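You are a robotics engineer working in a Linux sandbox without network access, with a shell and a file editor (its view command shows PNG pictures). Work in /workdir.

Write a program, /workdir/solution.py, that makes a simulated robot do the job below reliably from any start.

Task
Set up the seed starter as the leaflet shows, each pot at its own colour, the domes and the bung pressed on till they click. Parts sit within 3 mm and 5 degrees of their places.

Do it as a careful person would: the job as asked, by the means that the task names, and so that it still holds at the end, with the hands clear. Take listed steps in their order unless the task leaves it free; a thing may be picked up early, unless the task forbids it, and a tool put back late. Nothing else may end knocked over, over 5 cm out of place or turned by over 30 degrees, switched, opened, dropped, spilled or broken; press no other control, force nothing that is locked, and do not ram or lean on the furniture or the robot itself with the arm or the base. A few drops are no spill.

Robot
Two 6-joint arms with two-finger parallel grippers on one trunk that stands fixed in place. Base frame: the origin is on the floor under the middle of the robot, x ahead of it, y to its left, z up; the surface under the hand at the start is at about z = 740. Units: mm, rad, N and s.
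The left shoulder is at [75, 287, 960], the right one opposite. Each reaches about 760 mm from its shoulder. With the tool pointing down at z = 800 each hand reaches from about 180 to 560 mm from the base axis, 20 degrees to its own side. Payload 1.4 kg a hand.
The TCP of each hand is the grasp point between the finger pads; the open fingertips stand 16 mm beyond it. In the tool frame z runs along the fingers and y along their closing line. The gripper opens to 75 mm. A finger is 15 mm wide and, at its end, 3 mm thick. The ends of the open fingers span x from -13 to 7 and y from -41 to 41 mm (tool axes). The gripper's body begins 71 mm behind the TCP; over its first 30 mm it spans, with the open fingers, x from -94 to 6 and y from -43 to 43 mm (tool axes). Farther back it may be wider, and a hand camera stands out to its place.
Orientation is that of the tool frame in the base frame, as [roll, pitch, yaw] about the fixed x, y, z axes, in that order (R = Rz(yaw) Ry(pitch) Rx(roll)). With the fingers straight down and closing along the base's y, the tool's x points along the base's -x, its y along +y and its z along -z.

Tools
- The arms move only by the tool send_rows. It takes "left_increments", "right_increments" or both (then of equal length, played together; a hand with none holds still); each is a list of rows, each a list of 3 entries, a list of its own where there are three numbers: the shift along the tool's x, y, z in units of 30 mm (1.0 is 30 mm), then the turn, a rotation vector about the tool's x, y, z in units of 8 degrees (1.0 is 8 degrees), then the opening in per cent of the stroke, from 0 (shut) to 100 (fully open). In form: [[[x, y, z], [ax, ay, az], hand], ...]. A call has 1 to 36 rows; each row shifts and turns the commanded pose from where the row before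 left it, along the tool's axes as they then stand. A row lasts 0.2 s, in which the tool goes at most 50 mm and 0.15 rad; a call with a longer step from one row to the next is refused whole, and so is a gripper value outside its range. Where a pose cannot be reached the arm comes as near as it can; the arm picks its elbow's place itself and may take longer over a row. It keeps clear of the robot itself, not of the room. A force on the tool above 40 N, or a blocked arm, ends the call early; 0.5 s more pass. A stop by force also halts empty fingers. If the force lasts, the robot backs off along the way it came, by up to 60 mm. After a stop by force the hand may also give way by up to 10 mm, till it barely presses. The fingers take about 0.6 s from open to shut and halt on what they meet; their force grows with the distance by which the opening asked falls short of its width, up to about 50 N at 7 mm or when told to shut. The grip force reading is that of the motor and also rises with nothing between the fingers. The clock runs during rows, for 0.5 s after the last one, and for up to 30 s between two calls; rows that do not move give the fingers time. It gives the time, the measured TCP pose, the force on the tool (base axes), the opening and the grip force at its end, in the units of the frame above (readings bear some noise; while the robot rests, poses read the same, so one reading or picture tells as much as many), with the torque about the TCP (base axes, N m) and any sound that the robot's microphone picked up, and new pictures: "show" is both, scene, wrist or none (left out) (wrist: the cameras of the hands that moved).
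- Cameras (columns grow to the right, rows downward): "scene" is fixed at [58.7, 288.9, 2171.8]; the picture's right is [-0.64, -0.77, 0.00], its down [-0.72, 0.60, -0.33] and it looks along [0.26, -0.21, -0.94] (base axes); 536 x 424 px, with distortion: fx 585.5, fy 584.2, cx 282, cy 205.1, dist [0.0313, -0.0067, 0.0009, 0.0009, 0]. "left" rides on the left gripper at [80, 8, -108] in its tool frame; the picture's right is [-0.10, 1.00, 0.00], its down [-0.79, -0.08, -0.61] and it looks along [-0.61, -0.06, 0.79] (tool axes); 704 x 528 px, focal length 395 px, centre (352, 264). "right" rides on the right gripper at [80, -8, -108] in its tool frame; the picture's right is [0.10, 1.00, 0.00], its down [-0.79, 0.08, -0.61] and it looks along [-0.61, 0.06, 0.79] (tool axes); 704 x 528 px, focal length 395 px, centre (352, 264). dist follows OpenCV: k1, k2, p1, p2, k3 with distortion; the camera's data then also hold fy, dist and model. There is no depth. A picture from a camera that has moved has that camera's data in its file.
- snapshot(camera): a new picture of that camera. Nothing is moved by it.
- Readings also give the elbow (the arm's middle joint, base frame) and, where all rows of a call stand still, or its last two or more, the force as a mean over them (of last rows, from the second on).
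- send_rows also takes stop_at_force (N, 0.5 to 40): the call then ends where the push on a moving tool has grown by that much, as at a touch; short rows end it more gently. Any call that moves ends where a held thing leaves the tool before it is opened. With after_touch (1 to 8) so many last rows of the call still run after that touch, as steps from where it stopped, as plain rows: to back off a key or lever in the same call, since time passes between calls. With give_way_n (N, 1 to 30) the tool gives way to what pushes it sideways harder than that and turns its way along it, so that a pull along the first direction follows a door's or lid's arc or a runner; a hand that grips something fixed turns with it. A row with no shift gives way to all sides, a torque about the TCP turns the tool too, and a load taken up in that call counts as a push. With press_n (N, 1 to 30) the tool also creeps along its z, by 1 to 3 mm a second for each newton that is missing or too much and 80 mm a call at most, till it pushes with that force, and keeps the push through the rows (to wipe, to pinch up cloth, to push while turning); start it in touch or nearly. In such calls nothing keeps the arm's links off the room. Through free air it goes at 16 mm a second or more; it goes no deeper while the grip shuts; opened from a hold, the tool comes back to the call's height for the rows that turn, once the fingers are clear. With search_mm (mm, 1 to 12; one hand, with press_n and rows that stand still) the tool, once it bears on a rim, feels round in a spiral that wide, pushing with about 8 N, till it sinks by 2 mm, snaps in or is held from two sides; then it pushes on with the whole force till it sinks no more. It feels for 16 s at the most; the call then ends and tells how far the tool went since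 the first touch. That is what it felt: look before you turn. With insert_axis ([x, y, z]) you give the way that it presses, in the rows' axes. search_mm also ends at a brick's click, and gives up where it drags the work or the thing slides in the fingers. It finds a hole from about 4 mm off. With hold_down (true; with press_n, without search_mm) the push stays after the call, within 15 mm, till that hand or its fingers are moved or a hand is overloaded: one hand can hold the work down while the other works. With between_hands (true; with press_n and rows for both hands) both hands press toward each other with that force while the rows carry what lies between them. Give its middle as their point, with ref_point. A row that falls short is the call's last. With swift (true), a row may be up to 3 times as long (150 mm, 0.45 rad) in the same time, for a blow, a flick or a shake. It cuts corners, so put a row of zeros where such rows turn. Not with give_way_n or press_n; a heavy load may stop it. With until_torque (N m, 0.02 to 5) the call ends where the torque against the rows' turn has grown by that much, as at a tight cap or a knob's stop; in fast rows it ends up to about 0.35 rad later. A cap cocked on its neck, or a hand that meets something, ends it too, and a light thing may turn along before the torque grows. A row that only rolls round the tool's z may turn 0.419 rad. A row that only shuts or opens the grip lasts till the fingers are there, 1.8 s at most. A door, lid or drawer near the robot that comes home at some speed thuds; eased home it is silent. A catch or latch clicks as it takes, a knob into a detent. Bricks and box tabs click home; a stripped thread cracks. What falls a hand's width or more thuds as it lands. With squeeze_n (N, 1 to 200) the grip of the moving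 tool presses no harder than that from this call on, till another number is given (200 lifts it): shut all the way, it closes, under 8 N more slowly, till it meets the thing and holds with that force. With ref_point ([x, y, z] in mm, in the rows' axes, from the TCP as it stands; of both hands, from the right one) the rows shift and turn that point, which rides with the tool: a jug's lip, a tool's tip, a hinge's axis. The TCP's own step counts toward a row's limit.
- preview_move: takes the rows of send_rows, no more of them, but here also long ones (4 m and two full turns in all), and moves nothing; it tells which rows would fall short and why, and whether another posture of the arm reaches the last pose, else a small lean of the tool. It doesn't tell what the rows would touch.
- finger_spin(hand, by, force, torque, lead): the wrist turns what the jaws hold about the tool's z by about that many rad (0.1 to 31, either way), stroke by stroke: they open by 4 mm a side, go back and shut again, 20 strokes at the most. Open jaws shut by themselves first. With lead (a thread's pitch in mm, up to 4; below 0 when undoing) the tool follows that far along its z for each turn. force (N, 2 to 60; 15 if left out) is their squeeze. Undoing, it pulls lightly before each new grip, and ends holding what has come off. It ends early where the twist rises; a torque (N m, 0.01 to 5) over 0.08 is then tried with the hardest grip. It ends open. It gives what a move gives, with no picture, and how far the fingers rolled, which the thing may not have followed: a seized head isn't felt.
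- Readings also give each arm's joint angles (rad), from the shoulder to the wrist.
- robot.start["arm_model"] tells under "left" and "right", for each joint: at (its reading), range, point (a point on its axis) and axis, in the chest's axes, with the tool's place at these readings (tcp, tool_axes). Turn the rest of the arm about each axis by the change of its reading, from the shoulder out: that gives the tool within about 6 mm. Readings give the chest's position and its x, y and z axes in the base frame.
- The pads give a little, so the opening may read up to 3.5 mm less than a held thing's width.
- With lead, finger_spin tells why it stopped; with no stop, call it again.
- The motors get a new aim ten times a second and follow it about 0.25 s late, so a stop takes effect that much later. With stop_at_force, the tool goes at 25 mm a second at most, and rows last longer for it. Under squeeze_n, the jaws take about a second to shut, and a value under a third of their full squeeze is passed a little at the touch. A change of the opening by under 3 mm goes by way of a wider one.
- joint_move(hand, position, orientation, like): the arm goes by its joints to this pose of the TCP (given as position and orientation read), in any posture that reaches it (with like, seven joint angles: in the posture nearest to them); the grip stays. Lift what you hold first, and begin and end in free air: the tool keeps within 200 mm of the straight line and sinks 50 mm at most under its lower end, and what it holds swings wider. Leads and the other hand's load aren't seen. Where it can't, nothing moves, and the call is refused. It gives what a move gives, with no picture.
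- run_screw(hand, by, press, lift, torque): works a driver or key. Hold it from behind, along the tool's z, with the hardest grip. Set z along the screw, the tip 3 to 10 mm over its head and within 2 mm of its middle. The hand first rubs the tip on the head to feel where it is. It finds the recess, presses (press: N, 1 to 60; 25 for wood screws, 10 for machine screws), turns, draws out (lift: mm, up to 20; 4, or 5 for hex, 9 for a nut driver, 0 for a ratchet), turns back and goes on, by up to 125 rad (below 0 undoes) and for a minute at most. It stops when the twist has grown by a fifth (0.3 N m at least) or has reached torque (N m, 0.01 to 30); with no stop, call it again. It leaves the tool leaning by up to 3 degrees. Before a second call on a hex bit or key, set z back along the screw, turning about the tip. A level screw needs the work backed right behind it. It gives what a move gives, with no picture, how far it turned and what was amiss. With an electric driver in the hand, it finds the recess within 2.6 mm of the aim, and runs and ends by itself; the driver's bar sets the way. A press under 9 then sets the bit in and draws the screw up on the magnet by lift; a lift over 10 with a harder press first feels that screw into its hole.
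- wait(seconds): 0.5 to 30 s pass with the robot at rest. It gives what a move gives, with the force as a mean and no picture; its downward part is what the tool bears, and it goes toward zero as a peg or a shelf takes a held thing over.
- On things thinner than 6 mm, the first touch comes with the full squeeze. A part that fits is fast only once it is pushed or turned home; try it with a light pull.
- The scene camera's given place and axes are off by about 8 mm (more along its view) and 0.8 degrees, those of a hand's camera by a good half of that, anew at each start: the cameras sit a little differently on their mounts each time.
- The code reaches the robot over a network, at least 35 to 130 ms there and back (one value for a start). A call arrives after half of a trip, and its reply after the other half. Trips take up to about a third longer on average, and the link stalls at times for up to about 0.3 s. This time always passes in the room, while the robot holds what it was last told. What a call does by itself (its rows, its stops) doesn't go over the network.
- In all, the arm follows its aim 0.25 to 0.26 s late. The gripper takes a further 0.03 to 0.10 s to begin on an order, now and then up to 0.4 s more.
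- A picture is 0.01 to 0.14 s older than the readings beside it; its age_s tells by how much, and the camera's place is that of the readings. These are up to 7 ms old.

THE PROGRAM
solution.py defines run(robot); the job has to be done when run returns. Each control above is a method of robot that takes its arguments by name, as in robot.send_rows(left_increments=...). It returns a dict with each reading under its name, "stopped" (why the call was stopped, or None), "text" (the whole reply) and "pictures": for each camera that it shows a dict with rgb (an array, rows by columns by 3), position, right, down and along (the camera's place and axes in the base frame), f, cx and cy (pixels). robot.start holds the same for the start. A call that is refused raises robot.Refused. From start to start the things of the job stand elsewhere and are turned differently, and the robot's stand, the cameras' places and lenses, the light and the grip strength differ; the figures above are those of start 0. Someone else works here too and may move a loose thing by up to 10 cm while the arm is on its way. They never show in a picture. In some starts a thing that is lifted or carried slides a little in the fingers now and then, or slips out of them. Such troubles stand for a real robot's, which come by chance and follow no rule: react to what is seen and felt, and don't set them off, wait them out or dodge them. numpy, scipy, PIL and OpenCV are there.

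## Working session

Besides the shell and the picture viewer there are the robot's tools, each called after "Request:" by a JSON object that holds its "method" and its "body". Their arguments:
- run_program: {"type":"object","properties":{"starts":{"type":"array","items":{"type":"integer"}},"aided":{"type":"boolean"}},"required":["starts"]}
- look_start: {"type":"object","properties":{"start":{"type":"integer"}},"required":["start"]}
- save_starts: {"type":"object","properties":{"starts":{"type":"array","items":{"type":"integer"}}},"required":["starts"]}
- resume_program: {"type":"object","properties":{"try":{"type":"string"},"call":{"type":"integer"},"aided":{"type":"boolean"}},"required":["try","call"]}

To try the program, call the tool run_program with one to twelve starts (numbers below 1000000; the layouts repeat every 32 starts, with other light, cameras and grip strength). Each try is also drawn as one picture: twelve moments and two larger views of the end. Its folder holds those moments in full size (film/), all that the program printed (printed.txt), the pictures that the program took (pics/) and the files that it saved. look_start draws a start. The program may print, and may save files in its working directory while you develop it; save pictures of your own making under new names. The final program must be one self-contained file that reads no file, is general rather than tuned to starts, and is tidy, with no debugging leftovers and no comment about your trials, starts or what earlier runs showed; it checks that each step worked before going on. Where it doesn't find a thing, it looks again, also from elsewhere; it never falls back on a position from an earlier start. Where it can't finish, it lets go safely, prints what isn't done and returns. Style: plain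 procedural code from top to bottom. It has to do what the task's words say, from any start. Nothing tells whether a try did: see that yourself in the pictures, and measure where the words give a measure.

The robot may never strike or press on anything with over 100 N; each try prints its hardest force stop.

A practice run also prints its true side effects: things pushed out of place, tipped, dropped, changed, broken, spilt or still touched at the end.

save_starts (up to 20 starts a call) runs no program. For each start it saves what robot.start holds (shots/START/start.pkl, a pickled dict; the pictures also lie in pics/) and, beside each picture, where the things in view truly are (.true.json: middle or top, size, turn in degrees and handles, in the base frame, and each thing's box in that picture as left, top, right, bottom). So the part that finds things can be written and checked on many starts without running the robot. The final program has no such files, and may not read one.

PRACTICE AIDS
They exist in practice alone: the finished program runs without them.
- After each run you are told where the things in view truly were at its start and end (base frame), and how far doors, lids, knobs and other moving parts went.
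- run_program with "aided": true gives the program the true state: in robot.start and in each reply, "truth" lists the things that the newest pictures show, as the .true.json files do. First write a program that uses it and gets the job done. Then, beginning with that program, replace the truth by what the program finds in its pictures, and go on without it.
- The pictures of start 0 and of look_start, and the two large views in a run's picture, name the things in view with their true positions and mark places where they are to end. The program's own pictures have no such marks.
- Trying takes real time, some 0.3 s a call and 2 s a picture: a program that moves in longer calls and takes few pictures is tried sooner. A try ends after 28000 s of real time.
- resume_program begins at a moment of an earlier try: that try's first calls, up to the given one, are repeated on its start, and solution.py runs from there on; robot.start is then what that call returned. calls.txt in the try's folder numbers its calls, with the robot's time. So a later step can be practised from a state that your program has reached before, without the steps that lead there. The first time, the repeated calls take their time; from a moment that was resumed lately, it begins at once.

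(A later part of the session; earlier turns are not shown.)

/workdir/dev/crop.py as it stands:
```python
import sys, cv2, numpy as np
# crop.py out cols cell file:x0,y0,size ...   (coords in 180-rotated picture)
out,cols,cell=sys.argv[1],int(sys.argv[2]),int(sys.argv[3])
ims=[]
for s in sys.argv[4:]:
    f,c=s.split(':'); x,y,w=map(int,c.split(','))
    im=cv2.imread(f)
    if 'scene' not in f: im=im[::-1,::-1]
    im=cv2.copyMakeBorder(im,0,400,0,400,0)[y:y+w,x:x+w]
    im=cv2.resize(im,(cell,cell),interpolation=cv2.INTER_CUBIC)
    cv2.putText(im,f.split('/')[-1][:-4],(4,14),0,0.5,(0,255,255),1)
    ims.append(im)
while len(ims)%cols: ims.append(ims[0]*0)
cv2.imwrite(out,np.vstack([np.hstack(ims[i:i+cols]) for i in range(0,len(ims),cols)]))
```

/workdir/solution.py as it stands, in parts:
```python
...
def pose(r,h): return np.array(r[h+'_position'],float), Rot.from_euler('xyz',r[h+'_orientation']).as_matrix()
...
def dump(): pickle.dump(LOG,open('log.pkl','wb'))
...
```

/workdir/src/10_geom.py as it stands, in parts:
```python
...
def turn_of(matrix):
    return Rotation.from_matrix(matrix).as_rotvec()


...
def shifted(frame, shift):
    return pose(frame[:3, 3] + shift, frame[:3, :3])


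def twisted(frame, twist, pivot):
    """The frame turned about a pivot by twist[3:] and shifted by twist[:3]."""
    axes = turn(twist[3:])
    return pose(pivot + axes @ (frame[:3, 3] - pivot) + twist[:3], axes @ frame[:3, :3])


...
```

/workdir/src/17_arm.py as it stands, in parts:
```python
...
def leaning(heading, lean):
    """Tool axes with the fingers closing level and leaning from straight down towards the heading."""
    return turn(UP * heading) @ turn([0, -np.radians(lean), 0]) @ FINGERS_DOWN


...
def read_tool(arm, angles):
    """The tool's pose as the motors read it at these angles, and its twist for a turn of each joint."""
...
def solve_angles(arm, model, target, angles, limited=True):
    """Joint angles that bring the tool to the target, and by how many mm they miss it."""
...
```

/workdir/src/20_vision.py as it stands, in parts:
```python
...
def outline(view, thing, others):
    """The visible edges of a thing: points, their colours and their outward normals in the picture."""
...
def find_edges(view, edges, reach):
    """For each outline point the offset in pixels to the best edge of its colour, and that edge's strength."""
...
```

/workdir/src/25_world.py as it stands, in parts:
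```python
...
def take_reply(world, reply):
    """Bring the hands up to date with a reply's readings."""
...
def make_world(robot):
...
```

View /workdir/dev/m.png

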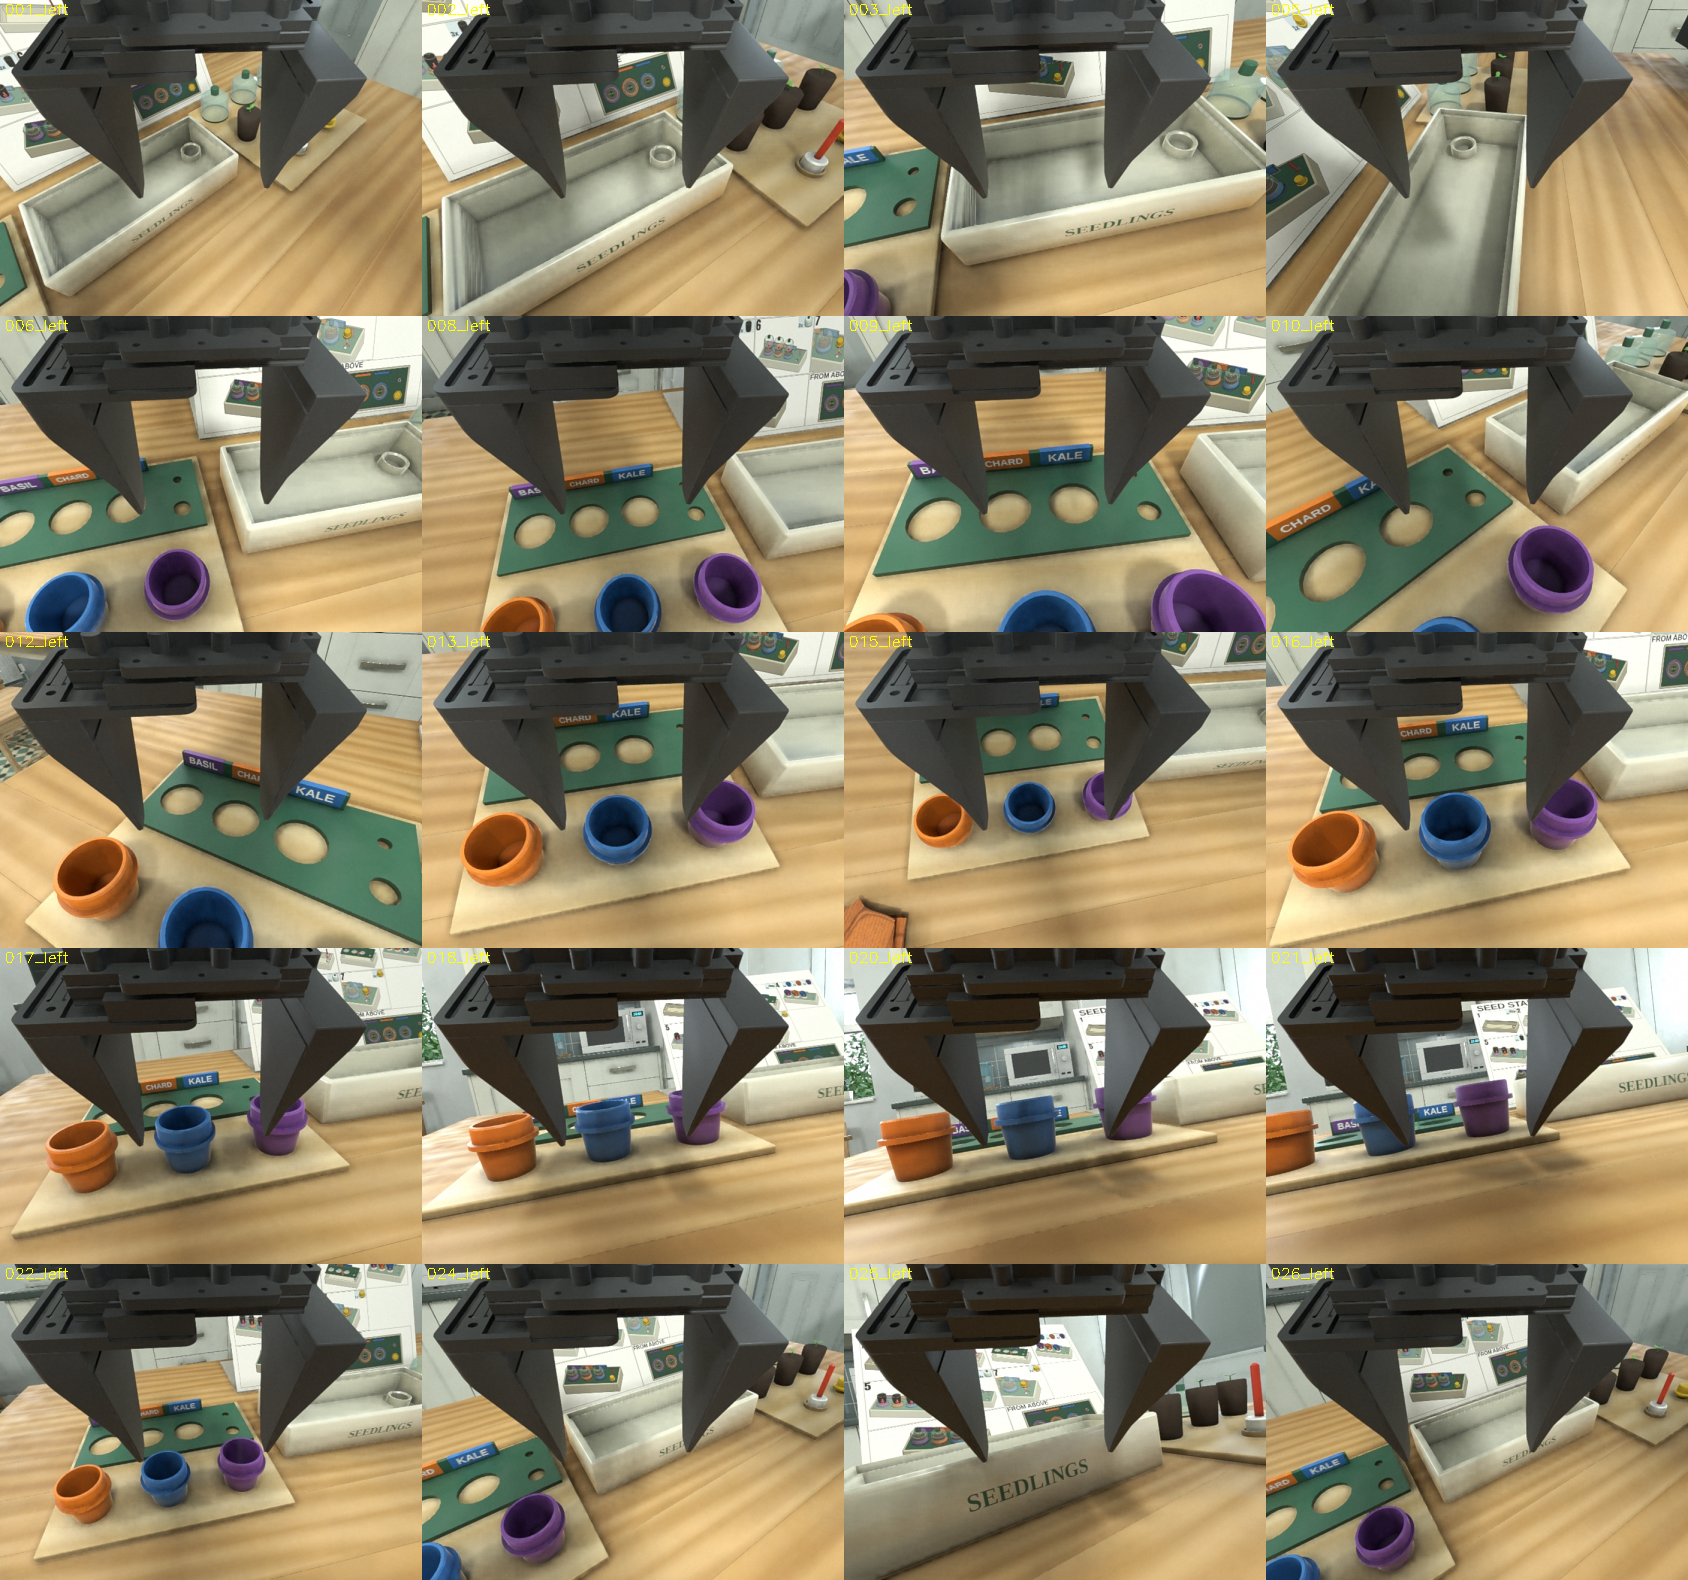

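View /workdir/dev/m2.png

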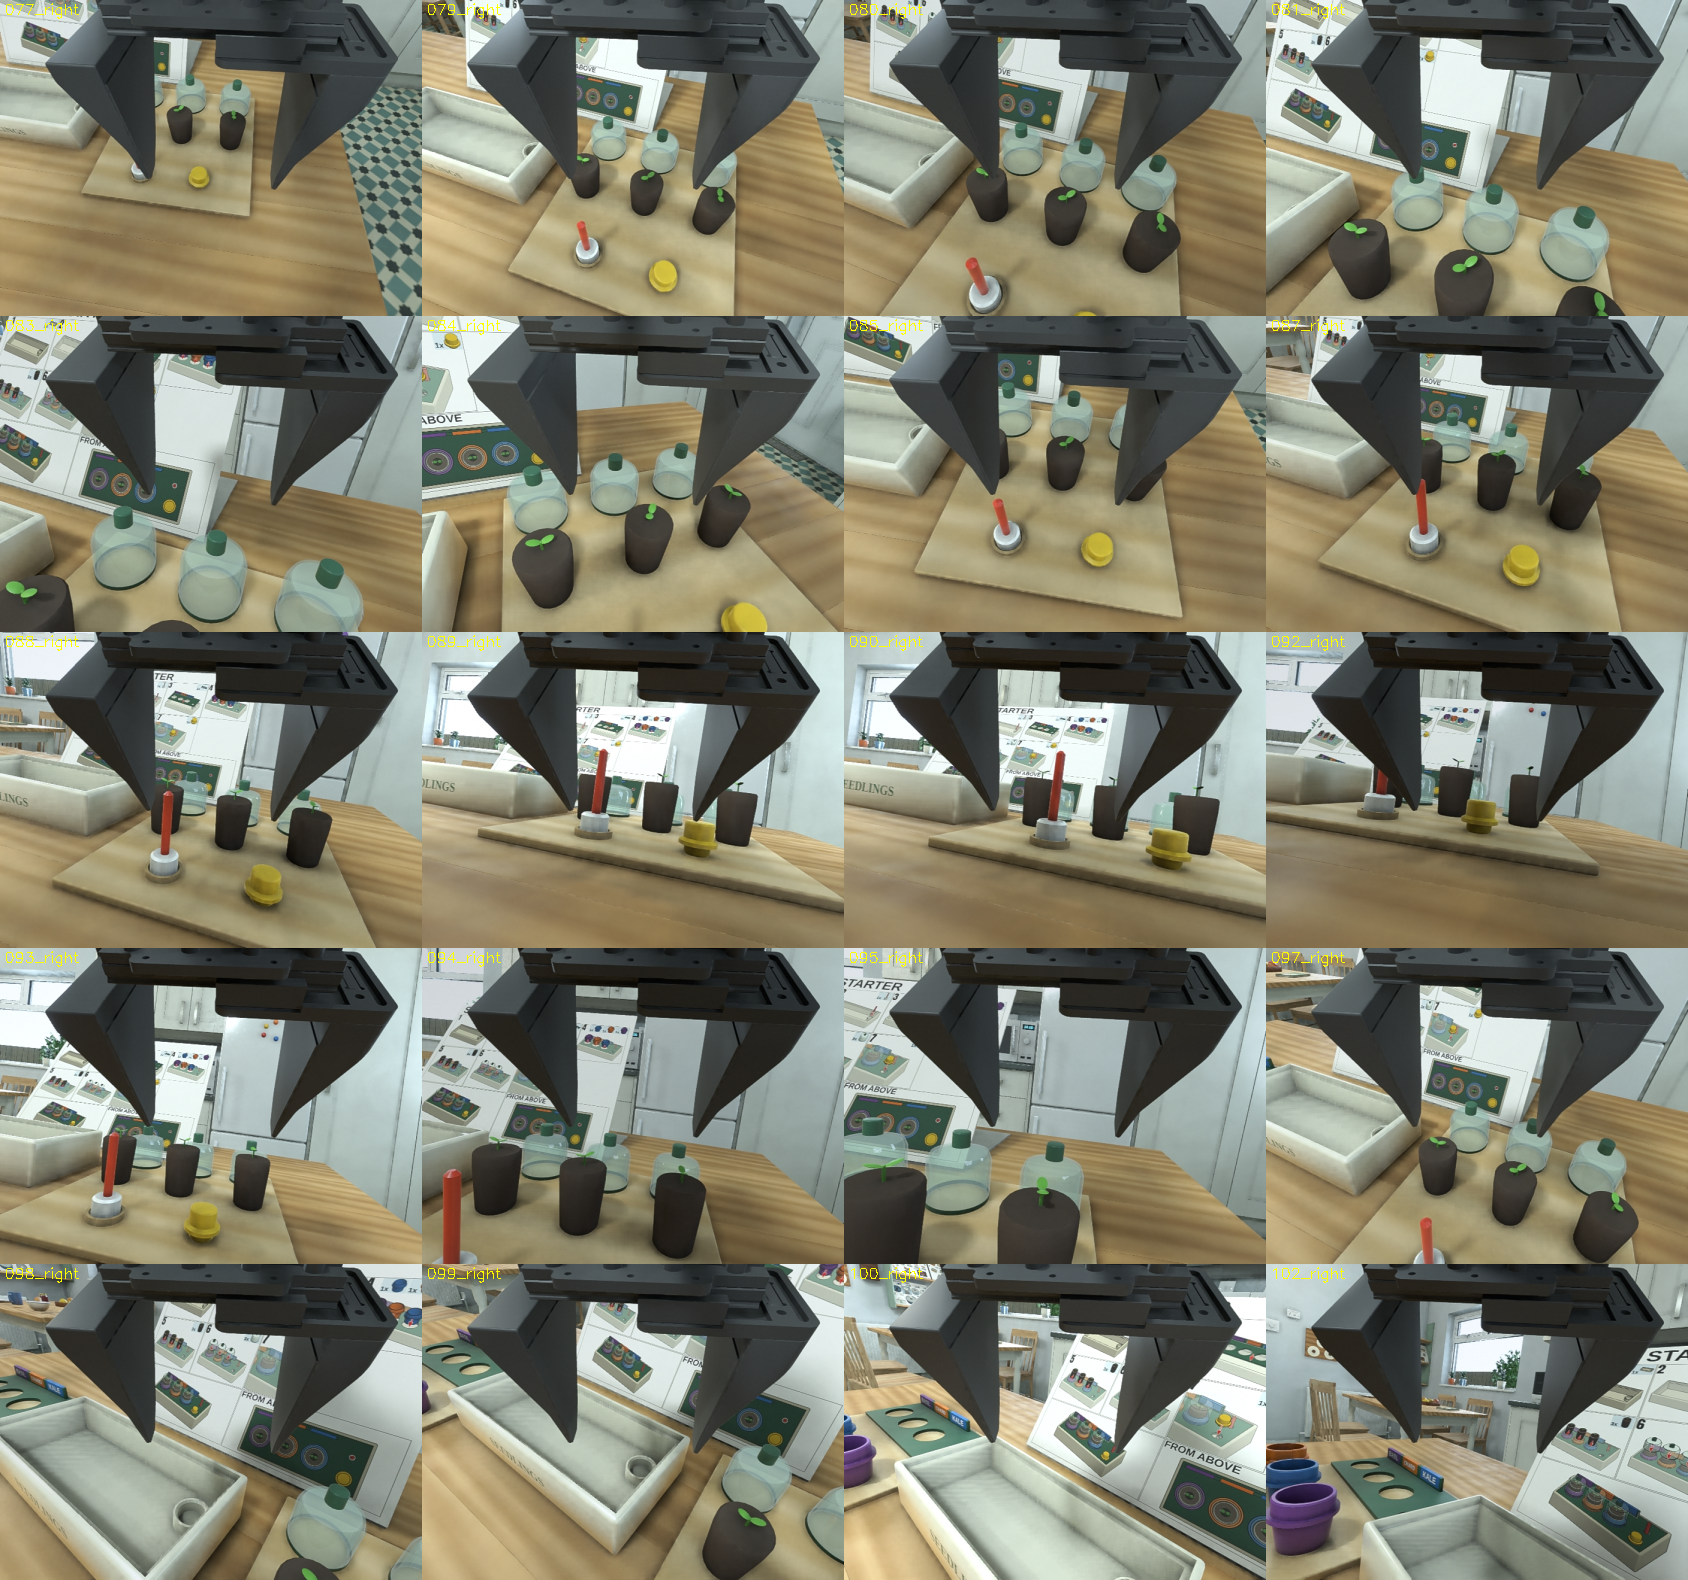

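```bash
cd /workdir; P=runs/005_start5/pics; python3 dev/crop.py dev/m.png 3 560 $P/100_right.png:60,280,260 $P/102_right.png:140,340,200 $P/098_right.png:200,280,240 $P/003_left.png:480,130,230 $P/025_left.png:200,0,330 $P/083_right.png:0,50,380
```

```text
(no output)
```

View /workdir/dev/m.png

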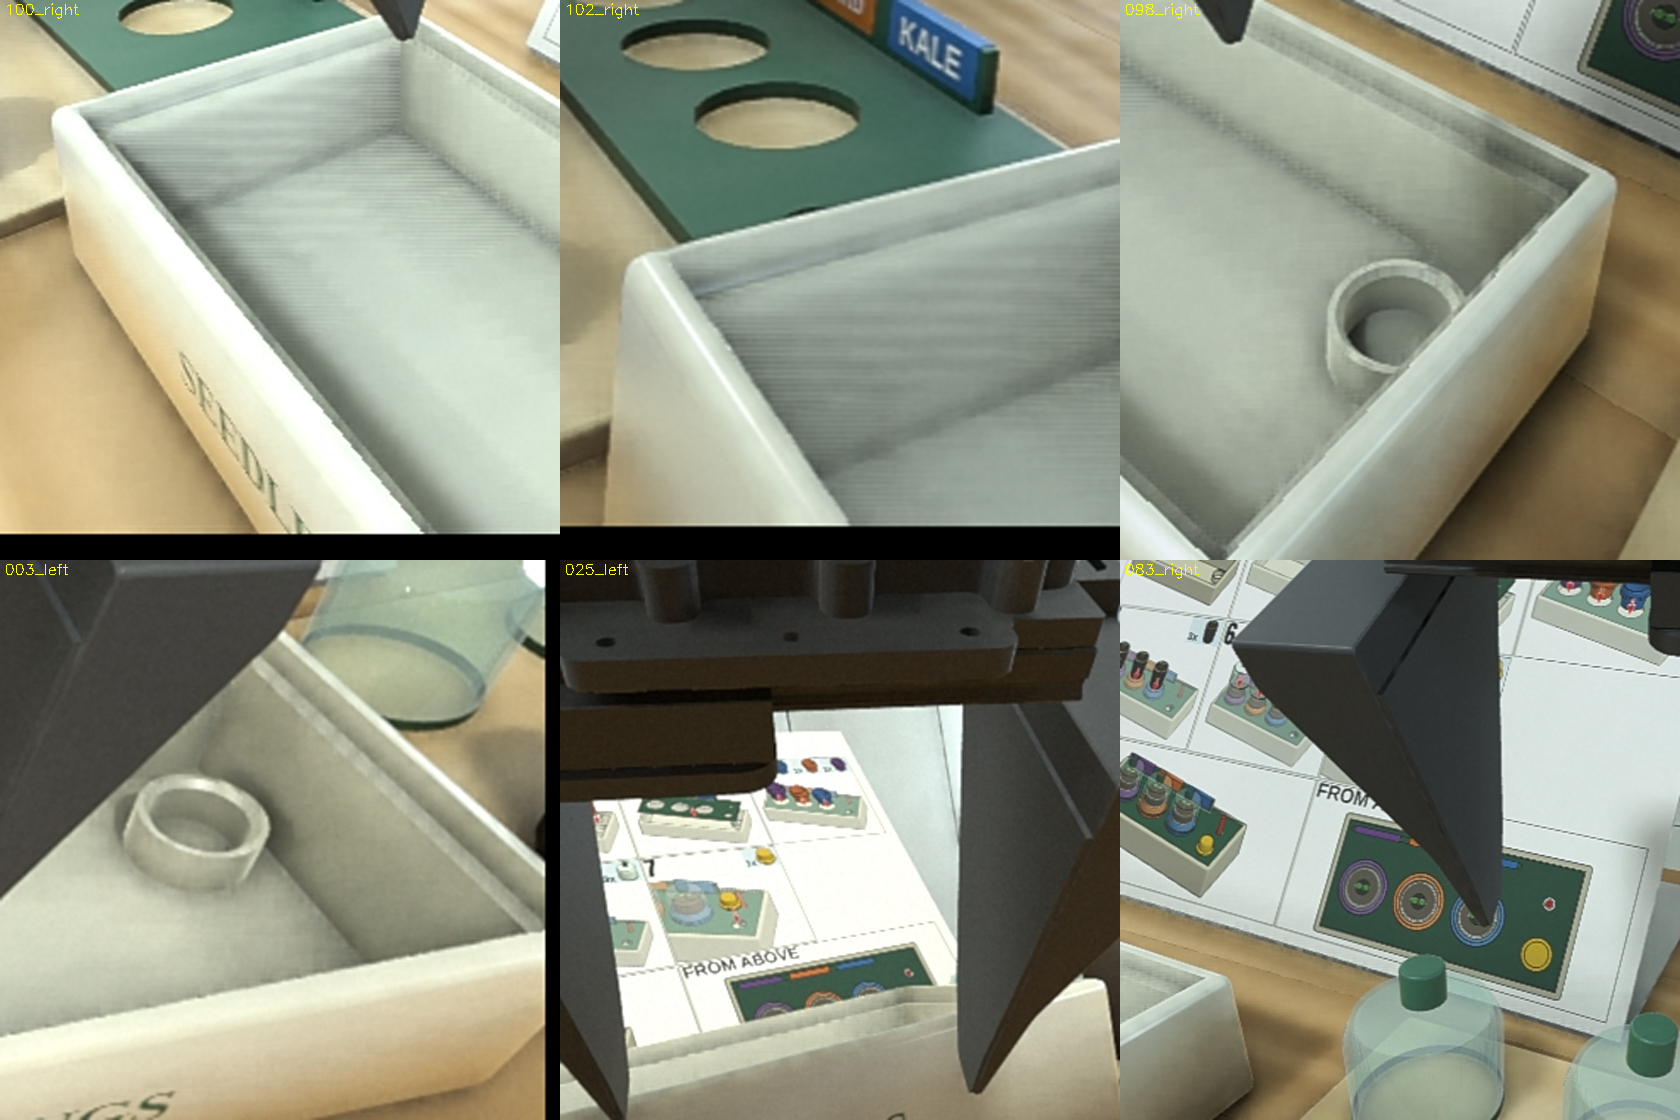

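```bash
cd /workdir; cat > src/30_motion.py <<'EOF'


# ---------------------------------------------------------------- moving


def distance(a, b):
    """How far apart two poses are in mm, with a turn counted at a lever of 300 mm."""
    return max(norm(b[:3, 3] - a[:3, 3]), 300 * norm(turn_of(b[:3, :3] @ a[:3, :3].T)))


def line(a, b, pace):
    """Poses evenly spaced on the way from a to b."""
    count = max(1, int(np.ceil(distance(a, b) / pace)))
    twist = np.r_[b[:3, 3] - a[:3, 3], turn_of(b[:3, :3] @ a[:3, :3].T)]
    return [twisted(a, twist * (i + 1) / count, a[:3, 3]) for i in range(count)]


def send(world, hand, aims, **options):
    """Send the rows that take the commanded pose through these poses. Says whether they all ran."""
    rows, ends, before = [], [], hand["aim"]
    for aim in aims:
        for end in line(before, aim, 44):
            step = inv(before) @ end
            rows.append([(step[:3, 3] / 30).tolist(), (np.degrees(turn_of(step[:3, :3])) / 8).tolist(), hand["grip"]])
            ends.append(end)
            before = end
    for first in range(0, len(rows), 36):
        reply = world["robot"].send_rows(**{hand["name"] + "_increments": rows[first:first + 36]}, **options)
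        take_reply(world, reply)
        hand["aim"] = ends[first:first + 36][-1]
        if reply["stopped"] or "commanded pose is now" in reply["text"]:
            hand["aim"] = hand["reading"]
            return False
    return True


def lags(hand):
    return solve_angles(hand["arm"], read_tool, hand["aim"], hand["angles"], limited=False)[0] - hand["angles"]


def move(world, hand, targets, pace=30, free=True, **options):
    """Move the tool along straight lines through true poses. Each joint is led by as much as its
    friction makes it trail; in free air that lead is learnt anew from where the joint comes to rest."""
    arm, path, before = hand["arm"], [hand["angles"]], hand["pose"]
    for target in targets:
        for place in line(before, target, pace):
            path.append(solve_angles(arm, true_tool, place @ inv(hand["local"]), path[-1])[0])
        before = target
    lead, ways, aims = lags(hand), np.zeros(6), []
    for last, angles in zip(path, path[1:]):
        ways = np.where(abs(angles - last) > 1e-4, np.sign(angles - last), ways)
        lead = np.where(ways == 0, lead, np.where(ways > 0, arm["lag"][1], arm["lag"][0]))
        if not aims:
            aims.append(read_tool(arm, last + lead)[0])
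        aims.append(read_tool(arm, np.clip(angles + lead, arm["low"] - 0.03, arm["high"] + 0.03))[0])
    whole = send(world, hand, aims + aims[-1:], **options)
    if whole and free:
        change = (lags(hand) - lead) * (ways != 0)
        arm["lag"] = arm["lag"] + change * np.where([ways < 0, ways > 0], 1, 0.5)
    return whole


def set_grip(world, hand, opening, rows=5, **options):
    hand["grip"] = float(np.clip(100 * opening / STROKE, 0, 100))
    return send(world, hand, [hand["aim"]] * rows, **options)
EOF
cat > dev/hooks.py <<'EOF'


# ================================================================ DEV HOOKS
import pickle, os, time
np.set_printoptions(precision=1, suppress=True, linewidth=200)
DEV = {"calls": 0, "log": [], "t0": time.time(), "n": 0}
def draw_view(view, things, others, sc=1., reach=3):
    im = cv2.resize(np.clip(view['rgb'], 0, 255).astype(np.uint8)[..., ::-1], None, fx=sc, fy=sc, interpolation=cv2.INTER_CUBIC).copy()
    for t in things:
        e = outline(view, t, others if t["kind"] else []); d, s = find_edges(view, e, reach)
        for p, dd, ss in zip(e['pixels'], d, s):
            c = (0, 0, 255) if ss < .12 else (0, 255, 0) if abs(dd) < 1 else (0, 255, 255)
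            cv2.circle(im, tuple(((p + .5) * sc * 16 - 8).astype(int).tolist()), 14, c, -1, cv2.LINE_AA, 4)
    return im
class Spy:
    def __init__(s, robot): s.r = robot; s.start = robot.start; s.Refused = robot.Refused
    def __getattr__(s, name):
        f = getattr(s.r, name)
        def call(*a, **k):
            r = f(*a, **k); DEV["calls"] += 1
            DEV["log"].append((name, k, {q: v for q, v in r.items() if q not in ("pictures", "left", "right", "scene")}))
            if r.get("truth"): DEV["truth"] = r["truth"]
            extra = [l for l in r.get("text", "").split("\n") if l and not l.startswith(("left_", "right_", "time_s", "chest", "Picture", "picture"))]
            if DEV.get("text") or r.get("stopped") or "sound" in r.get("text", "").lower(): print("   call", DEV["calls"], name, r.get("stopped"), extra)
            return r
        return call
def save_world(world, tag):
    robot = world.pop("robot"); reply = world.pop("reply")
    pickle.dump((world, DEV["calls"]), open(f"w_{tag}.pkl", "wb")); world["robot"] = robot; world["reply"] = reply
    print("== checkpoint", tag, "call", DEV["calls"], "time", reply.get("time_s"), "real %.0f" % (time.time() - DEV["t0"]))
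def load_world(robot, path):
    world, DEV["calls"] = pickle.load(open(path, "rb")); world["robot"] = robot; take_reply(world, robot.start); return world
def dump_log(): pickle.dump(DEV["log"], open("log.pkl", "wb"))
EOF
cat > dev/build.sh <<'EOF'
#!/bin/bash
# build.sh [dev main files...]
cd /workdir
if [ $# -gt 0 ]; then cat src/*.py dev/hooks.py "$@" > solution.py; else cat src/*.py > solution.py; fi
python3 -m py_compile solution.py && wc -l solution.py
EOF
chmod +x dev/build.sh
cat > dev/e1.py <<'EOF'
def run(robot):
    robot = Spy(robot); world = make_world(robot); rng = np.random.default_rng(0)
    rec = []
    for name, p, hd, ln in (("right", (540, -50, 900), 0.45, 28), ("left", (520, 80, 900), -0.3, 25)):
        hand = world["nodes"][name]
        T = pose(p, leaning(hd, ln))
        DEV["text"] = True
        for k in range(9):
            if k: T = shifted(T, rng.normal(size=3) * 1.5 + [0, 0, -4 * (k > 4)])
            for it in range(3):
                q0 = hand["angles"]; move(world, hand, [T]); DEV["text"] = False
                e = hand["pose"][:3, 3] - T[:3, 3]
                print(name, k, it, "err", e.round(2).tolist(), "rot", np.degrees(turn_of(hand["pose"][:3, :3] @ T[:3, :3].T)).round(2).tolist(), "dq", (hand["angles"] - q0) * 1e3, "lag", lags(hand) * 1e3, "F", world["reply"][name + "_force"])
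                if norm(e) < .25: break
        move(world, hand, [pose((300, hand["side"] * 400, 960), leaning(0, 10))])
    r = robot.snapshot(camera="left"); print(r.keys(), r["text"], r["pictures"]["left"].keys())
    dump_log()
EOF
dev/build.sh dev/e1.py
```

```text
833 solution.py
```

Request:
{"method": "run_program", "body": {"starts": [5]}}

```text
start 5: the program ran to its end; ended at 78 s after 57 calls; force stops 0; side effects: none; picture: runs/007_start5/film.png
truly, at the start (base frame, mm): seed starter trough middle [552.0, 67.0, 768.0], turned -92.0 degrees; water level float middle [450.0, -185.0, 787.0], turned -90.0 degrees; seed starter deck middle [592.0, 369.0, 762.0], turned -90.0 degrees; purple starter pot middle [468.0, 279.0, 772.0], turned -90.0 degrees; compost block middle [535.0, -145.0, 782.0], turned -90.0 degrees; orange starter pot middle [468.0, 459.0, 772.0], turned -90.0 degrees; compost block middle [535.0, -230.0, 782.0], turned -40.0 degrees; blue starter pot middle [468.0, 369.0, 772.0], turned -90.0 degrees; compost block middle [535.0, -315.0, 782.0], turned 10.0 degrees; seedling dome middle [623.0, -145.0, 780.0], turned -90.0 degrees; seedling dome middle [623.0, -230.0, 780.0], turned -90.0 degrees; seedling dome middle [623.0, -315.0, 780.0], turned -90.0 degrees; filler bung middle [450.0, -275.0, 761.0], turned -90.0 degrees; seed dome board middle [535.0, -230.0, 747.0], turned -90.0 degrees
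truly, at the end (base frame, mm): seed starter trough middle [552.0, 67.0, 768.0], turned -92.0 degrees; water level float middle [450.0, -185.0, 787.0], turned -90.0 degrees; seed starter deck middle [592.0, 369.0, 762.0], turned -90.0 degrees; purple starter pot middle [468.0, 279.0, 772.0], turned -90.0 degrees; compost block middle [535.0, -145.0, 782.0], turned -90.0 degrees; orange starter pot middle [468.0, 459.0, 772.0], turned -90.0 degrees; compost block middle [535.0, -230.0, 782.0], turned -40.0 degrees; blue starter pot middle [468.0, 369.0, 772.0], turned -90.0 degrees; compost block middle [535.0, -315.0, 782.0], turned 10.0 degrees; seedling dome middle [623.0, -145.0, 780.0], turned -90.0 degrees; seedling dome middle [623.0, -230.0, 780.0], turned -90.0 degrees; seedling dome middle [623.0, -315.0, 780.0], turned -90.0 degrees; filler bung middle [450.0, -275.0, 761.0], turned -90.0 degrees; orange t-shirt middle [271.0, 611.0, 751.0], its own corners (two of the hem, then the upper outer ends) [[390.0, 635.0, 753.0], [388.0, 570.0, 749.0], [302.0, 541.0, 749.0], [303.0, 684.0, 751.0]], the middle of its top edge [396.0, 614.0, 748.0], 27% lying open; seed pot board middle [540.0, 369.0, 744.0], turned -90.0 degrees; seed dome board middle [535.0, -230.0, 747.0], turned -90.0 degrees
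-8.7  -6.1] F [-2.0, 0.6, 0.8]
left 4 0 err [-0.37, -0.33, 0.28] rot [-0.11, -0.31, 0.11] dq [-0.7  0.1 -9.5  2.2 -0.4  0.7] lag [ -0.5  20.3 -22.9  16.9 -10.7  -8.6] F [-3.4, 1.4, -0.7]
left 4 1 err [0.96, -0.54, 1.25] rot [-0.1, -0.07, -0.2] dq [ -1.7   9.6 -21.3  15.   -4.5  -5.8] lag [ -0.1  17.7 -14.   12.6  -8.2  -5.4] F [-4.9, 1.7, -1.2]
left 4 2 err [-0.75, -0.64, 0.3] rot [0.0, 0.07, -0.29] dq [ 1.8 -3.4  8.9 -2.4  0.5  0. ] lag [  2.8 -16.6   2.8 -10.4   5.4   4.2] F [2.8, -2.2, -0.1]
left 5 0 err [0.48, 0.18, -0.18] rot [0.01, 0.07, -0.07] dq [ -1.1   1.2  11.  -12.1   1.2   2.6] lag [  0.2 -19.5   7.3 -13.    6.7   6. ] F [3.6, -1.1, 1.1]
left 5 1 err [-0.02, -0.52, 0.03] rot [0.01, 0.07, -0.07] dq [ 1.8 -0.7  0.4  0.4  0.8  1.6] lag [  2.6 -21.7  11.4 -16.1   7.2   6.2] F [4.4, -2.1, 0.4]
left 5 2 err [0.17, 0.49, -0.76] rot [0.0, 0.07, -0.07] dq [-2.1 -1.   4.9 -4.  -0.9 -1.9] lag [  1.1 -22.9  10.6 -15.1   8.7   8.2] F [5.0, -0.8, 0.2]
left 6 0 err [-0.78, 0.59, 0.9] rot [0.02, -0.23, -0.07] dq [ 3.1  4.2 -5.9 -2.9  3.6  1.5] lag [  2.9  23.7 -22.4  16.5   7.1  10. ] F [-2.9, 1.5, -0.7]
left 6 1 err [1.5, -1.11, -1.27] rot [-0.19, 0.13, 0.01] dq [ -1.   18.8 -24.8  10.3  -5.3   3. ] lag [ 1.7 13.7 -9.7 13.2 -2.5  8.8] F [-5.4, 3.4, -1.1]
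left 6 2 err [0.7, 0.1, -1.24] rot [0.06, -0.12, 0.15] dq [ 0.7 -8.2 14.7 -8.5  6.7  0.5] lag [  3.2 -25.4   8.7  -7.8   6.1  -3.2] F [4.0, -1.8, 0.7]
left 7 0 err [-0.25, -0.77, 1.04] rot [0.03, -0.23, 0.04] dq [-1.6  2.3  1.9 -6.3 -1.3 -3.4] lag [ -0.8  16.3 -13.6  -5.4  -7.3  -5.1] F [-4.1, 1.5, -1.2]
left 7 1 err [-0.65, 0.43, -0.12] rot [0.14, 0.15, 0.04] dq [-2.3  3.8 -3.5  6.5 -2.  -1.6] lag [ -1.   16.1 -12.9  13.1  -8.6  -5.5] F [-3.5, 1.5, -1.0]
left 7 2 err [0.37, 0.02, 1.64] rot [-0.16, 0.07, -0.08] dq [-1.7  0.3 -6.8  2.7 -5.3 -1.8] lag [  0.5 -24.3  15.1 -14.1  -4.6  -4.1] F [3.0, -2.0, 0.1]
left 8 0 err [0.12, -1.26, 2.02] rot [0.02, -0.23, -0.13] dq [  0.7  -8.3  17.8 -13.    4.5  -2.3] lag [ -2.3 -22.6  19.5 -16.6   3.8  -3.8] F [3.0, -1.7, 0.6]
left 8 1 err [-1.37, -0.92, -4.63] rot [-0.09, 0.1, 0.06] dq [ -0.6   1.3  23.1 -19.8  -2.7   4.3] lag [-4.5 16.9  0.7  0.7 -5.   3.8] F [-1.4, 0.7, 2.3]
left 8 2 err [-0.09, 0.54, 0.26] rot [0.14, 0.15, 0.16] dq [ -2.6   2.5 -24.3  24.2   2.5  -2.2] lag [ -4.1  14.8 -10.8  10.2   2.2  -7.4] F [-7.9, 2.6, -1.2]
dict_keys(['stopped', 'text', 'taken', 'pictures']) taken dict_keys(['position', 'right', 'down', 'along', 'f', 'cx', 'cy', 'age_s', 'rgb'])
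```

```bash
cd /workdir; cat runs/007_start5/printed.txt | cut -c1-260; head -20 runs/007_start5/calls.txt | cut -c1-200
```

```text
   call 1 send_rows None ["right joints allow a turn about the tool's z of: [2.094, -2.094]"]
right 0 0 err [0.46, 0.49, 0.52] rot [0.09, 0.12, -0.16] dq [1123.6  740.7 -804.8 -444.6    0.4  671.8] lag [ 4.9 11.   1.3  3.5  9.5  2.6] F [-4.9, -2.1, -0.8]
right 0 1 err [1.73, -1.33, -1.3] rot [-0.15, -0.18, 0.05] dq [ -2.6  -1.9  11.4 -12.5   2.6  -8.4] lag [  7.6 -21.6  15.6  -9.8   7.9  -2.7] F [7.8, 4.7, 1.1]
right 0 2 err [-4.17, -0.63, -3.11] rot [-0.15, 0.88, 0.18] dq [ 3.6 -5.6 12.6  9.8 -6.9  5.2] lag [  6.7 -19.2   2.9   1.1  -3.5   4.9] F [3.1, 1.5, 0.3]
right 1 0 err [0.96, -2.41, -0.73] rot [-0.06, -0.14, -0.12] dq [-5.7 -0.7 -7.5 -8.7  5.9 -3.5] lag [ 0.6 14.2 -8.4 -4.4  9.7  0.1] F [-5.0, -3.1, -1.4]
right 1 1 err [-0.73, 1.48, -0.83] rot [0.1, 0.12, 0.02] dq [ 6.7  5.3 -9.9  7.5 -2.   5.9] lag [ 6.4 12.3 -8.   5.3 -2.7  3.3] F [-4.3, -2.9, -0.9]
right 1 2 err [-1.35, -2.62, -3.03] rot [-0.45, 0.42, -0.23] dq [-4.3 -1.6  9.2  1.6  5.3 -2.8] lag [  1.3 -18.5   2.    4.    6.2  -1.7] F [4.5, 2.6, 0.6]
right 2 0 err [1.87, 3.51, 4.2] rot [0.35, -0.63, 0.08] dq [  4.6   0.4 -25.2   1.7  -3.7   1. ] lag [  3.1 -20.4   3.9  -6.7  -5.9  -4.4] F [-0.6, -1.1, -1.4]
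right 2 1 err [0.84, 0.6, 1.39] rot [0.27, -0.23, 0.13] dq [-4.9 -3.7 15.9 -5.2 -4.6 -4.2] lag [ -0.2 -18.5  10.8  -3.3  -2.4  -2.9] F [4.6, 2.4, 0.0]
right 2 2 err [-2.4, -0.22, -2.88] rot [-0.26, 0.39, 0.02] dq [ 2.8  0.3 12.5  1.3  5.2  2.6] lag [ 1.4 13.8 -1.2  7.   5.7  1.4] F [-2.0, -1.8, -0.8]
right 3 0 err [-0.94, -0.93, -0.73] rot [-0.16, 0.32, -0.06] dq [ -2.1  16.1 -32.5  14.4  -1.2  -0.1] lag [-0.5 12.7 -0.9  0.9 -3.4 -3.9] F [-4.5, -2.7, -0.6]
right 3 1 err [1.09, 1.18, 2.46] rot [0.14, -0.29, 0.22] dq [ 1.6 -0.  -9.3 -2.7 -1.4 -3.2] lag [  0.9 -19.4   9.4  -8.5  -2.1  -1.1] F [3.1, 2.1, 0.4]
right 3 2 err [1.67, -1.02, 1.28] rot [-0.2, -0.33, -0.12] dq [-2.1  0.   4.1 -1.9  6.6  0.8] lag [  0.4 -20.5  15.5  -9.9   0.9   4.6] F [2.9, 2.1, 1.0]
right 4 0 err [-0.67, -0.11, -2.15] rot [-0.21, 0.17, 0.05] dq [  2.4 -10.8  30.5 -11.8  -3.5   1.3] lag [  0.5 -22.7  11.9  -8.5  -6.5   5.4] F [4.2, 2.3, 0.2]
right 4 1 err [-0.64, -0.59, -0.05] rot [-0.08, 0.16, 0.05] dq [-1.5 -2.7 -3.3  4.9 -2.4 -0.5] lag [  0.4 -22.1   5.1  -4.2  -5.9   6.6] F [3.5, 2.5, -0.3]
right 4 2 err [0.35, 0.3, -0.4] rot [0.03, -0.09, -0.18] dq [ 1.1  0.9  1.2 -7.   2.6  4.3] lag [ 0.3 10.5  3.6 -6.8 -1.5  3.5] F [-3.5, -1.3, -0.8]
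right 5 0 err [-2.37, -1.63, -2.11] rot [-0.22, 0.4, -0.07] dq [  1.5 -21.2  65.2 -34.   -0.3  -0.2] lag [  0.8 -17.6  -3.4  -5.2  -7.2  -1.2] F [4.3, 2.4, 1.3]
right 5 1 err [0.96, -0.02, 1.64] rot [0.27, -0.23, 0.13] dq [ -1.3   1.5 -13.8  -1.9  -4.4  -3.1] lag [ 2.7 15.9 -4.2  1.8 -3.2  1.4] F [-2.1, -1.0, -0.3]
right 5 2 err [0.55, 0.77, 0.85] rot [0.13, -0.18, 0.02] dq [ 2.5  2.7 -2.2  1.6  3.7  3.1] lag [ 2.1 16.2 -2.5  3.7  0.6  4. ] F [-0.2, 0.4, 1.1]
right 6 0 err [1.8, 0.28, 2.63] rot [0.22, -0.13, 0.02] dq [ -3.1  -1.8  13.8 -12.1  -3.   -1.8] lag [  3.  -19.3  12.5 -10.5   3.8   2. ] F [3.7, 2.8, 1.2]
right 6 1 err [0.57, -0.24, 0.18] rot [0.06, -0.03, -0.04] dq [ 0.9 -2.5 13.3 -7.7  2.3  0.8] lag [  4.2 -20.2  14.6 -10.8   4.7   4.6] F [4.4, 2.0, 0.3]
right 6 2 err [0.18, 0.56, 0.48] rot [0.03, 0.02, 0.02] dq [ 1.7  1.2 -3.5  3.4  0.3  0.6] lag [  3.7 -22.2  20.2 -14.4   5.2   4.1] F [2.9, 1.7, -0.2]
right 7 0 err [-0.71, -0.35, -0.23] rot [-0.06, -0.02, 0.08] dq [  1.9   2.4  15.3 -17.6   2.   -0.1] lag [  3.4  16.8  12.7 -10.8   4.8   5.5] F [-0.5, -0.1, 1.0]
right 7 1 err [-2.15, -1.37, -4.44] rot [-0.34, 0.66, 0.1] dq [-0.9  7.8 -0.7  5.8 -1.6 -0.6] lag [ 3.8 12.7 -1.5 -2.7  0.3  7.6] F [-4.2, -3.0, -0.8]
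right 7 2 err [1.3, 0.25, 1.1] rot [0.07, -0.33, -0.38] dq [ 0.9 -4.7 -8.6 -5.5  5.9  7.4] lag [  3.4 -21.9   0.3  -8.6   0.7   2.2] F [0.7, 0.6, -0.1]
right 8 0 err [0.17, 0.91, -0.65] rot [0.09, -0.32, -0.09] dq [ -2.    5.6  10.8 -16.5  -3.6  -6.1] lag [ 1.6 16.2  0.1  3.9 -4.9 -1.7] F [-2.9, -1.3, -0.4]
right 8 1 err [-0.63, 0.51, -1.4] rot [-0.09, 0.03, -0.1] dq [ 0.   3.8 -5.7  8.9 -0.   0.1] lag [-0.4 15.8 -9.2  8.8 -7.7 -4.4] F [-3.7, -1.8, -0.8]
right 8 2 err [-0.05, -0.14, 4.08] rot [0.06, -0.02, -0.15] dq [ -2.2  -3.7 -14.6  16.3  -2.2  -0.2] lag [ -0.2 -17.2   1.1  -3.9  -8.3  -6.9] F [-2.3, 0.3, -1.5]
   call 29 send_rows None ["left joints allow a turn about the tool's z of: [2.269, -1.92]"]
left 0 0 err [-0.59, 0.62, 0.0] rot [0.11, -0.14, -0.1] dq [-261.4  533.3 -405.5 -562.9   79.5 -575.1] lag [ -4.9  21.4 -19.6  -5.2 -10.4  -3.4] F [-4.5, 2.0, -0.3]
left 0 1 err [0.62, 0.22, -0.43] rot [0.11, 0.04, 0.27] dq [ -0.4   9.5 -15.3   9.    1.3   6.1] lag [ -4.8  17.3 -13.9  10.6 -13.6   3.8] F [-3.4, 2.2, -1.1]
left 0 2 err [-0.97, -1.97, -0.01] rot [0.04, 0.18, -0.18] dq [ 4.3 -0.7 -0.9  3.1 -3.4 -2.3] lag [  0.6 -18.8  14.6 -13.2 -13.3  -6.4] F [3.8, -2.0, 0.3]
left 1 0 err [-2.99, 2.1, -4.1] rot [0.1, 0.75, -0.23] dq [-8.6  0.7 17.4 -8.9 -7.  -7.1] lag [ -3.9  17.3  -1.9 -11.   -6.6  -1.9] F [-2.7, 0.9, 0.8]
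left 1 1 err [1.67, -0.92, 1.71] rot [0.05, -0.12, -0.13] dq [  3.6   8.6 -34.8  12.    7.5   2.3] lag [ 1.3 10.4 -0.6 -1.2  8.6  7.6] F [-3.2, 2.3, -0.9]
left 1 2 err [1.03, 0.98, -0.85] rot [-0.11, 0.05, 0.06] dq [ -4.1  -4.3  17.1 -11.4  -3.9   0.9] lag [ -0.7 -24.    8.4 -14.2  -4.1   9. ] F [3.8, -1.9, 0.5]
left 2 0 err [1.15, -0.53, 2.21] rot [-0.19, -0.4, 0.2] dq [  6.2 -10.4   6.1  -3.1   5.7   6.9] lag [  2.9 -20.8   9.9 -11.3   8.4   5.7] F [4.4, -1.6, 0.7]
left 2 1 err [-2.29, 1.68, -2.94] rot [0.15, 0.56, -0.01] dq [-1.9  2.  13.   2.6 -4.2 -4.1] lag [ 0.9 11.9 -1.6  1.4 -2.4 -0.8] F [0.2, -0.1, 1.2]
left 2 2 err [0.43, 0.38, -0.54] rot [0.17, 0.02, 0.3] dq [  1.8   4.4 -15.3   2.7   6.9   4.7] lag [ 3.6  8.6 -1.1 -1.1  5.2  2.4] F [-3.5, 2.1, -0.9]
left 3 0 err [2.78, -0.22, 2.55] rot [-0.07, -0.2, 0.16] dq [ 0.1 -1.5 -7.6  3.6 -2.8 -1.2] lag [  5.4 -29.3  22.4 -23.2  -5.5  -3.5] F [3.8, -1.4, -0.1]
left 3 1 err [-0.55, 0.19, 0.74] rot [-0.07, -0.21, 0.11] dq [  2.2 -14.4  31.9 -17.4   0.5   1.1] lag [  5.  -22.2  12.4 -16.6  -6.8  -5.4] F [4.6, -2.0, 0.9]
left 3 2 err [-1.38, 0.61, -1.92] rot [0.11, 0.03, 0.04] dq [ 0.3  2.3  5.5 -2.7  0.5 -1.2] lag [  0.8  13.1 -10.4   6.   -8.7  -6.1] F [-2.0, 0.6, 0.8]
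left 4 0 err [-0.37, -0.33, 0.28] rot [-0.11, -0.31, 0.11] dq [-0.7  0.1 -9.5  2.2 -0.4  0.7] lag [ -0.5  20.3 -22.9  16.9 -10.7  -8.6] F [-3.4, 1.4, -0.7]
left 4 1 err [0.96, -0.54, 1.25] rot [-0.1, -0.07, -0.2] dq [ -1.7   9.6 -21.3  15.   -4.5  -5.8] lag [ -0.1  17.7 -14.   12.6  -8.2  -5.4] F [-4.9, 1.7, -1.2]
left 4 2 err [-0.75, -0.64, 0.3] rot [0.0, 0.07, -0.29] dq [ 1.8 -3.4  8.9 -2.4  0.5  0. ] lag [  2.8 -16.6   2.8 -10.4   5.4   4.2] F [2.8, -2.2, -0.1]
left 5 0 err [0.48, 0.18, -0.18] rot [0.01, 0.07, -0.07] dq [ -1.1   1.2  11.  -12.1   1.2   2.6] lag [  0.2 -19.5   7.3 -13.    6.7   6. ] F [3.6, -1.1, 1.1]
left 5 1 err [-0.02, -0.52, 0.03] rot [0.01, 0.07, -0.07] dq [ 1.8 -0.7  0.4  0.4  0.8  1.6] lag [  2.6 -21.7  11.4 -16.1   7.2   6.2] F [4.4, -2.1, 0.4]
left 5 2 err [0.17, 0.49, -0.76] rot [0.0, 0.07, -0.07] dq [-2.1 -1.   4.9 -4.  -0.9 -1.9] lag [  1.1 -22.9  10.6 -15.1   8.7   8.2] F [5.0, -0.8, 0.2]
left 6 0 err [-0.78, 0.59, 0.9] rot [0.02, -0.23, -0.07] dq [ 3.1  4.2 -5.9 -2.9  3.6  1.5] lag [  2.9  23.7 -22.4  16.5   7.1  10. ] F [-2.9, 1.5, -0.7]
left 6 1 err [1.5, -1.11, -1.27] rot [-0.19, 0.13, 0.01] dq [ -1.   18.8 -24.8  10.3  -5.3   3. ] lag [ 1.7 13.7 -9.7 13.2 -2.5  8.8] F [-5.4, 3.4, -1.1]
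left 6 2 err [0.7, 0.1, -1.24] rot [0.06, -0.12, 0.15] dq [ 0.7 -8.2 14.7 -8.5  6.7  0.5] lag [  3.2 -25.4   8.7  -7.8   6.1  -3.2] F [4.0, -1.8, 0.7]
left 7 0 err [-0.25, -0.77, 1.04] rot [0.03, -0.23, 0.04] dq [-1.6  2.3  1.9 -6.3 -1.3 -3.4] lag [ -0.8  16.3 -13.6  -5.4  -7.3  -5.1] F [-4.1, 1.5, -1.2]
left 7 1 err [-0.65, 0.43, -0.12] rot [0.14, 0.15, 0.04] dq [-2.3  3.8 -3.5  6.5 -2.  -1.6] lag [ -1.   16.1 -12.9  13.1  -8.6  -5.5] F [-3.5, 1.5, -1.0]
left 7 2 err [0.37, 0.02, 1.64] rot [-0.16, 0.07, -0.08] dq [-1.7  0.3 -6.8  2.7 -5.3 -1.8] lag [  0.5 -24.3  15.1 -14.1  -4.6  -4.1] F [3.0, -2.0, 0.1]
left 8 0 err [0.12, -1.26, 2.02] rot [0.02, -0.23, -0.13] dq [  0.7  -8.3  17.8 -13.    4.5  -2.3] lag [ -2.3 -22.6  19.5 -16.6   3.8  -3.8] F [3.0, -1.7, 0.6]
left 8 1 err [-1.37, -0.92, -4.63] rot [-0.09, 0.1, 0.06] dq [ -0.6   1.3  23.1 -19.8  -2.7   4.3] lag [-4.5 16.9  0.7  0.7 -5.   3.8] F [-1.4, 0.7, 2.3]
left 8 2 err [-0.09, 0.54, 0.26] rot [0.14, 0.15, 0.16] dq [ -2.6   2.5 -24.3  24.2   2.5  -2.2] lag [ -4.1  14.8 -10.8  10.2   2.2  -7.4] F [-7.9, 2.6, -1.2]
dict_keys(['stopped', 'text', 'taken', 'pictures']) taken dict_keys(['position', 'right', 'down', 'along', 'f', 'cx', 'cy', 'age_s', 'rgb'])
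1 4.7 s send_rows
2 5.8 s send_rows
3 7.0 s send_rows
4 8.2 s send_rows
5 9.4 s send_rows
6 10.7 s send_rows
7 11.8 s send_rows
8 13.1 s send_rows
9 14.2 s send_rows
10 15.4 s send_rows
11 16.6 s send_rows
12 17.9 s send_rows
13 19.1 s send_rows
14 20.2 s send_rows
15 21.4 s send_rows
16 22.6 s send_rows
17 23.9 s send_rows
18 25.1 s send_rows
19 26.2 s send_rows
20 27.4 s send_rows
```

```bash
cd /workdir; cat > dev/e2.py <<'EOF'
def run(robot):
    robot = Spy(robot); world = make_world(robot)
    name = "right"; hand = world["nodes"][name]; arm = hand["arm"]
    move(world, hand, [pose((540, -50, 900), leaning(.45, 28))])
    c0 = hand["angles"].copy(); send(world, hand, [read_tool(arm, c0)[0]] * 3)
    rec = []
    for j in range(6):
        st = FRICTION_LAG[j] / 4
        c = c0.copy(); q0 = hand["angles"].copy()
        print("joint", j)
        for k in list(range(1, 10)) + list(range(8, -10, -1)) + list(range(-8, 1)):
            c[j] = c0[j] + k * st
            send(world, hand, [read_tool(arm, c)[0]])
            rec.append((j, c.copy(), hand["angles"].copy()))
            print("  c %.1f" % (k * st * 1e3), "q-c0", (hand["angles"] - c0) * 1e3, "lag %.1f" % ((c - hand["angles"])[j] * 1e3))
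            if k == 9:
                take_reply(world, robot.wait(seconds=3)); print("     wait", (hand["angles"] - c0) * 1e3)
    dump_log()
EOF
dev/build.sh dev/e2.py
```

```text
834 solution.py
```

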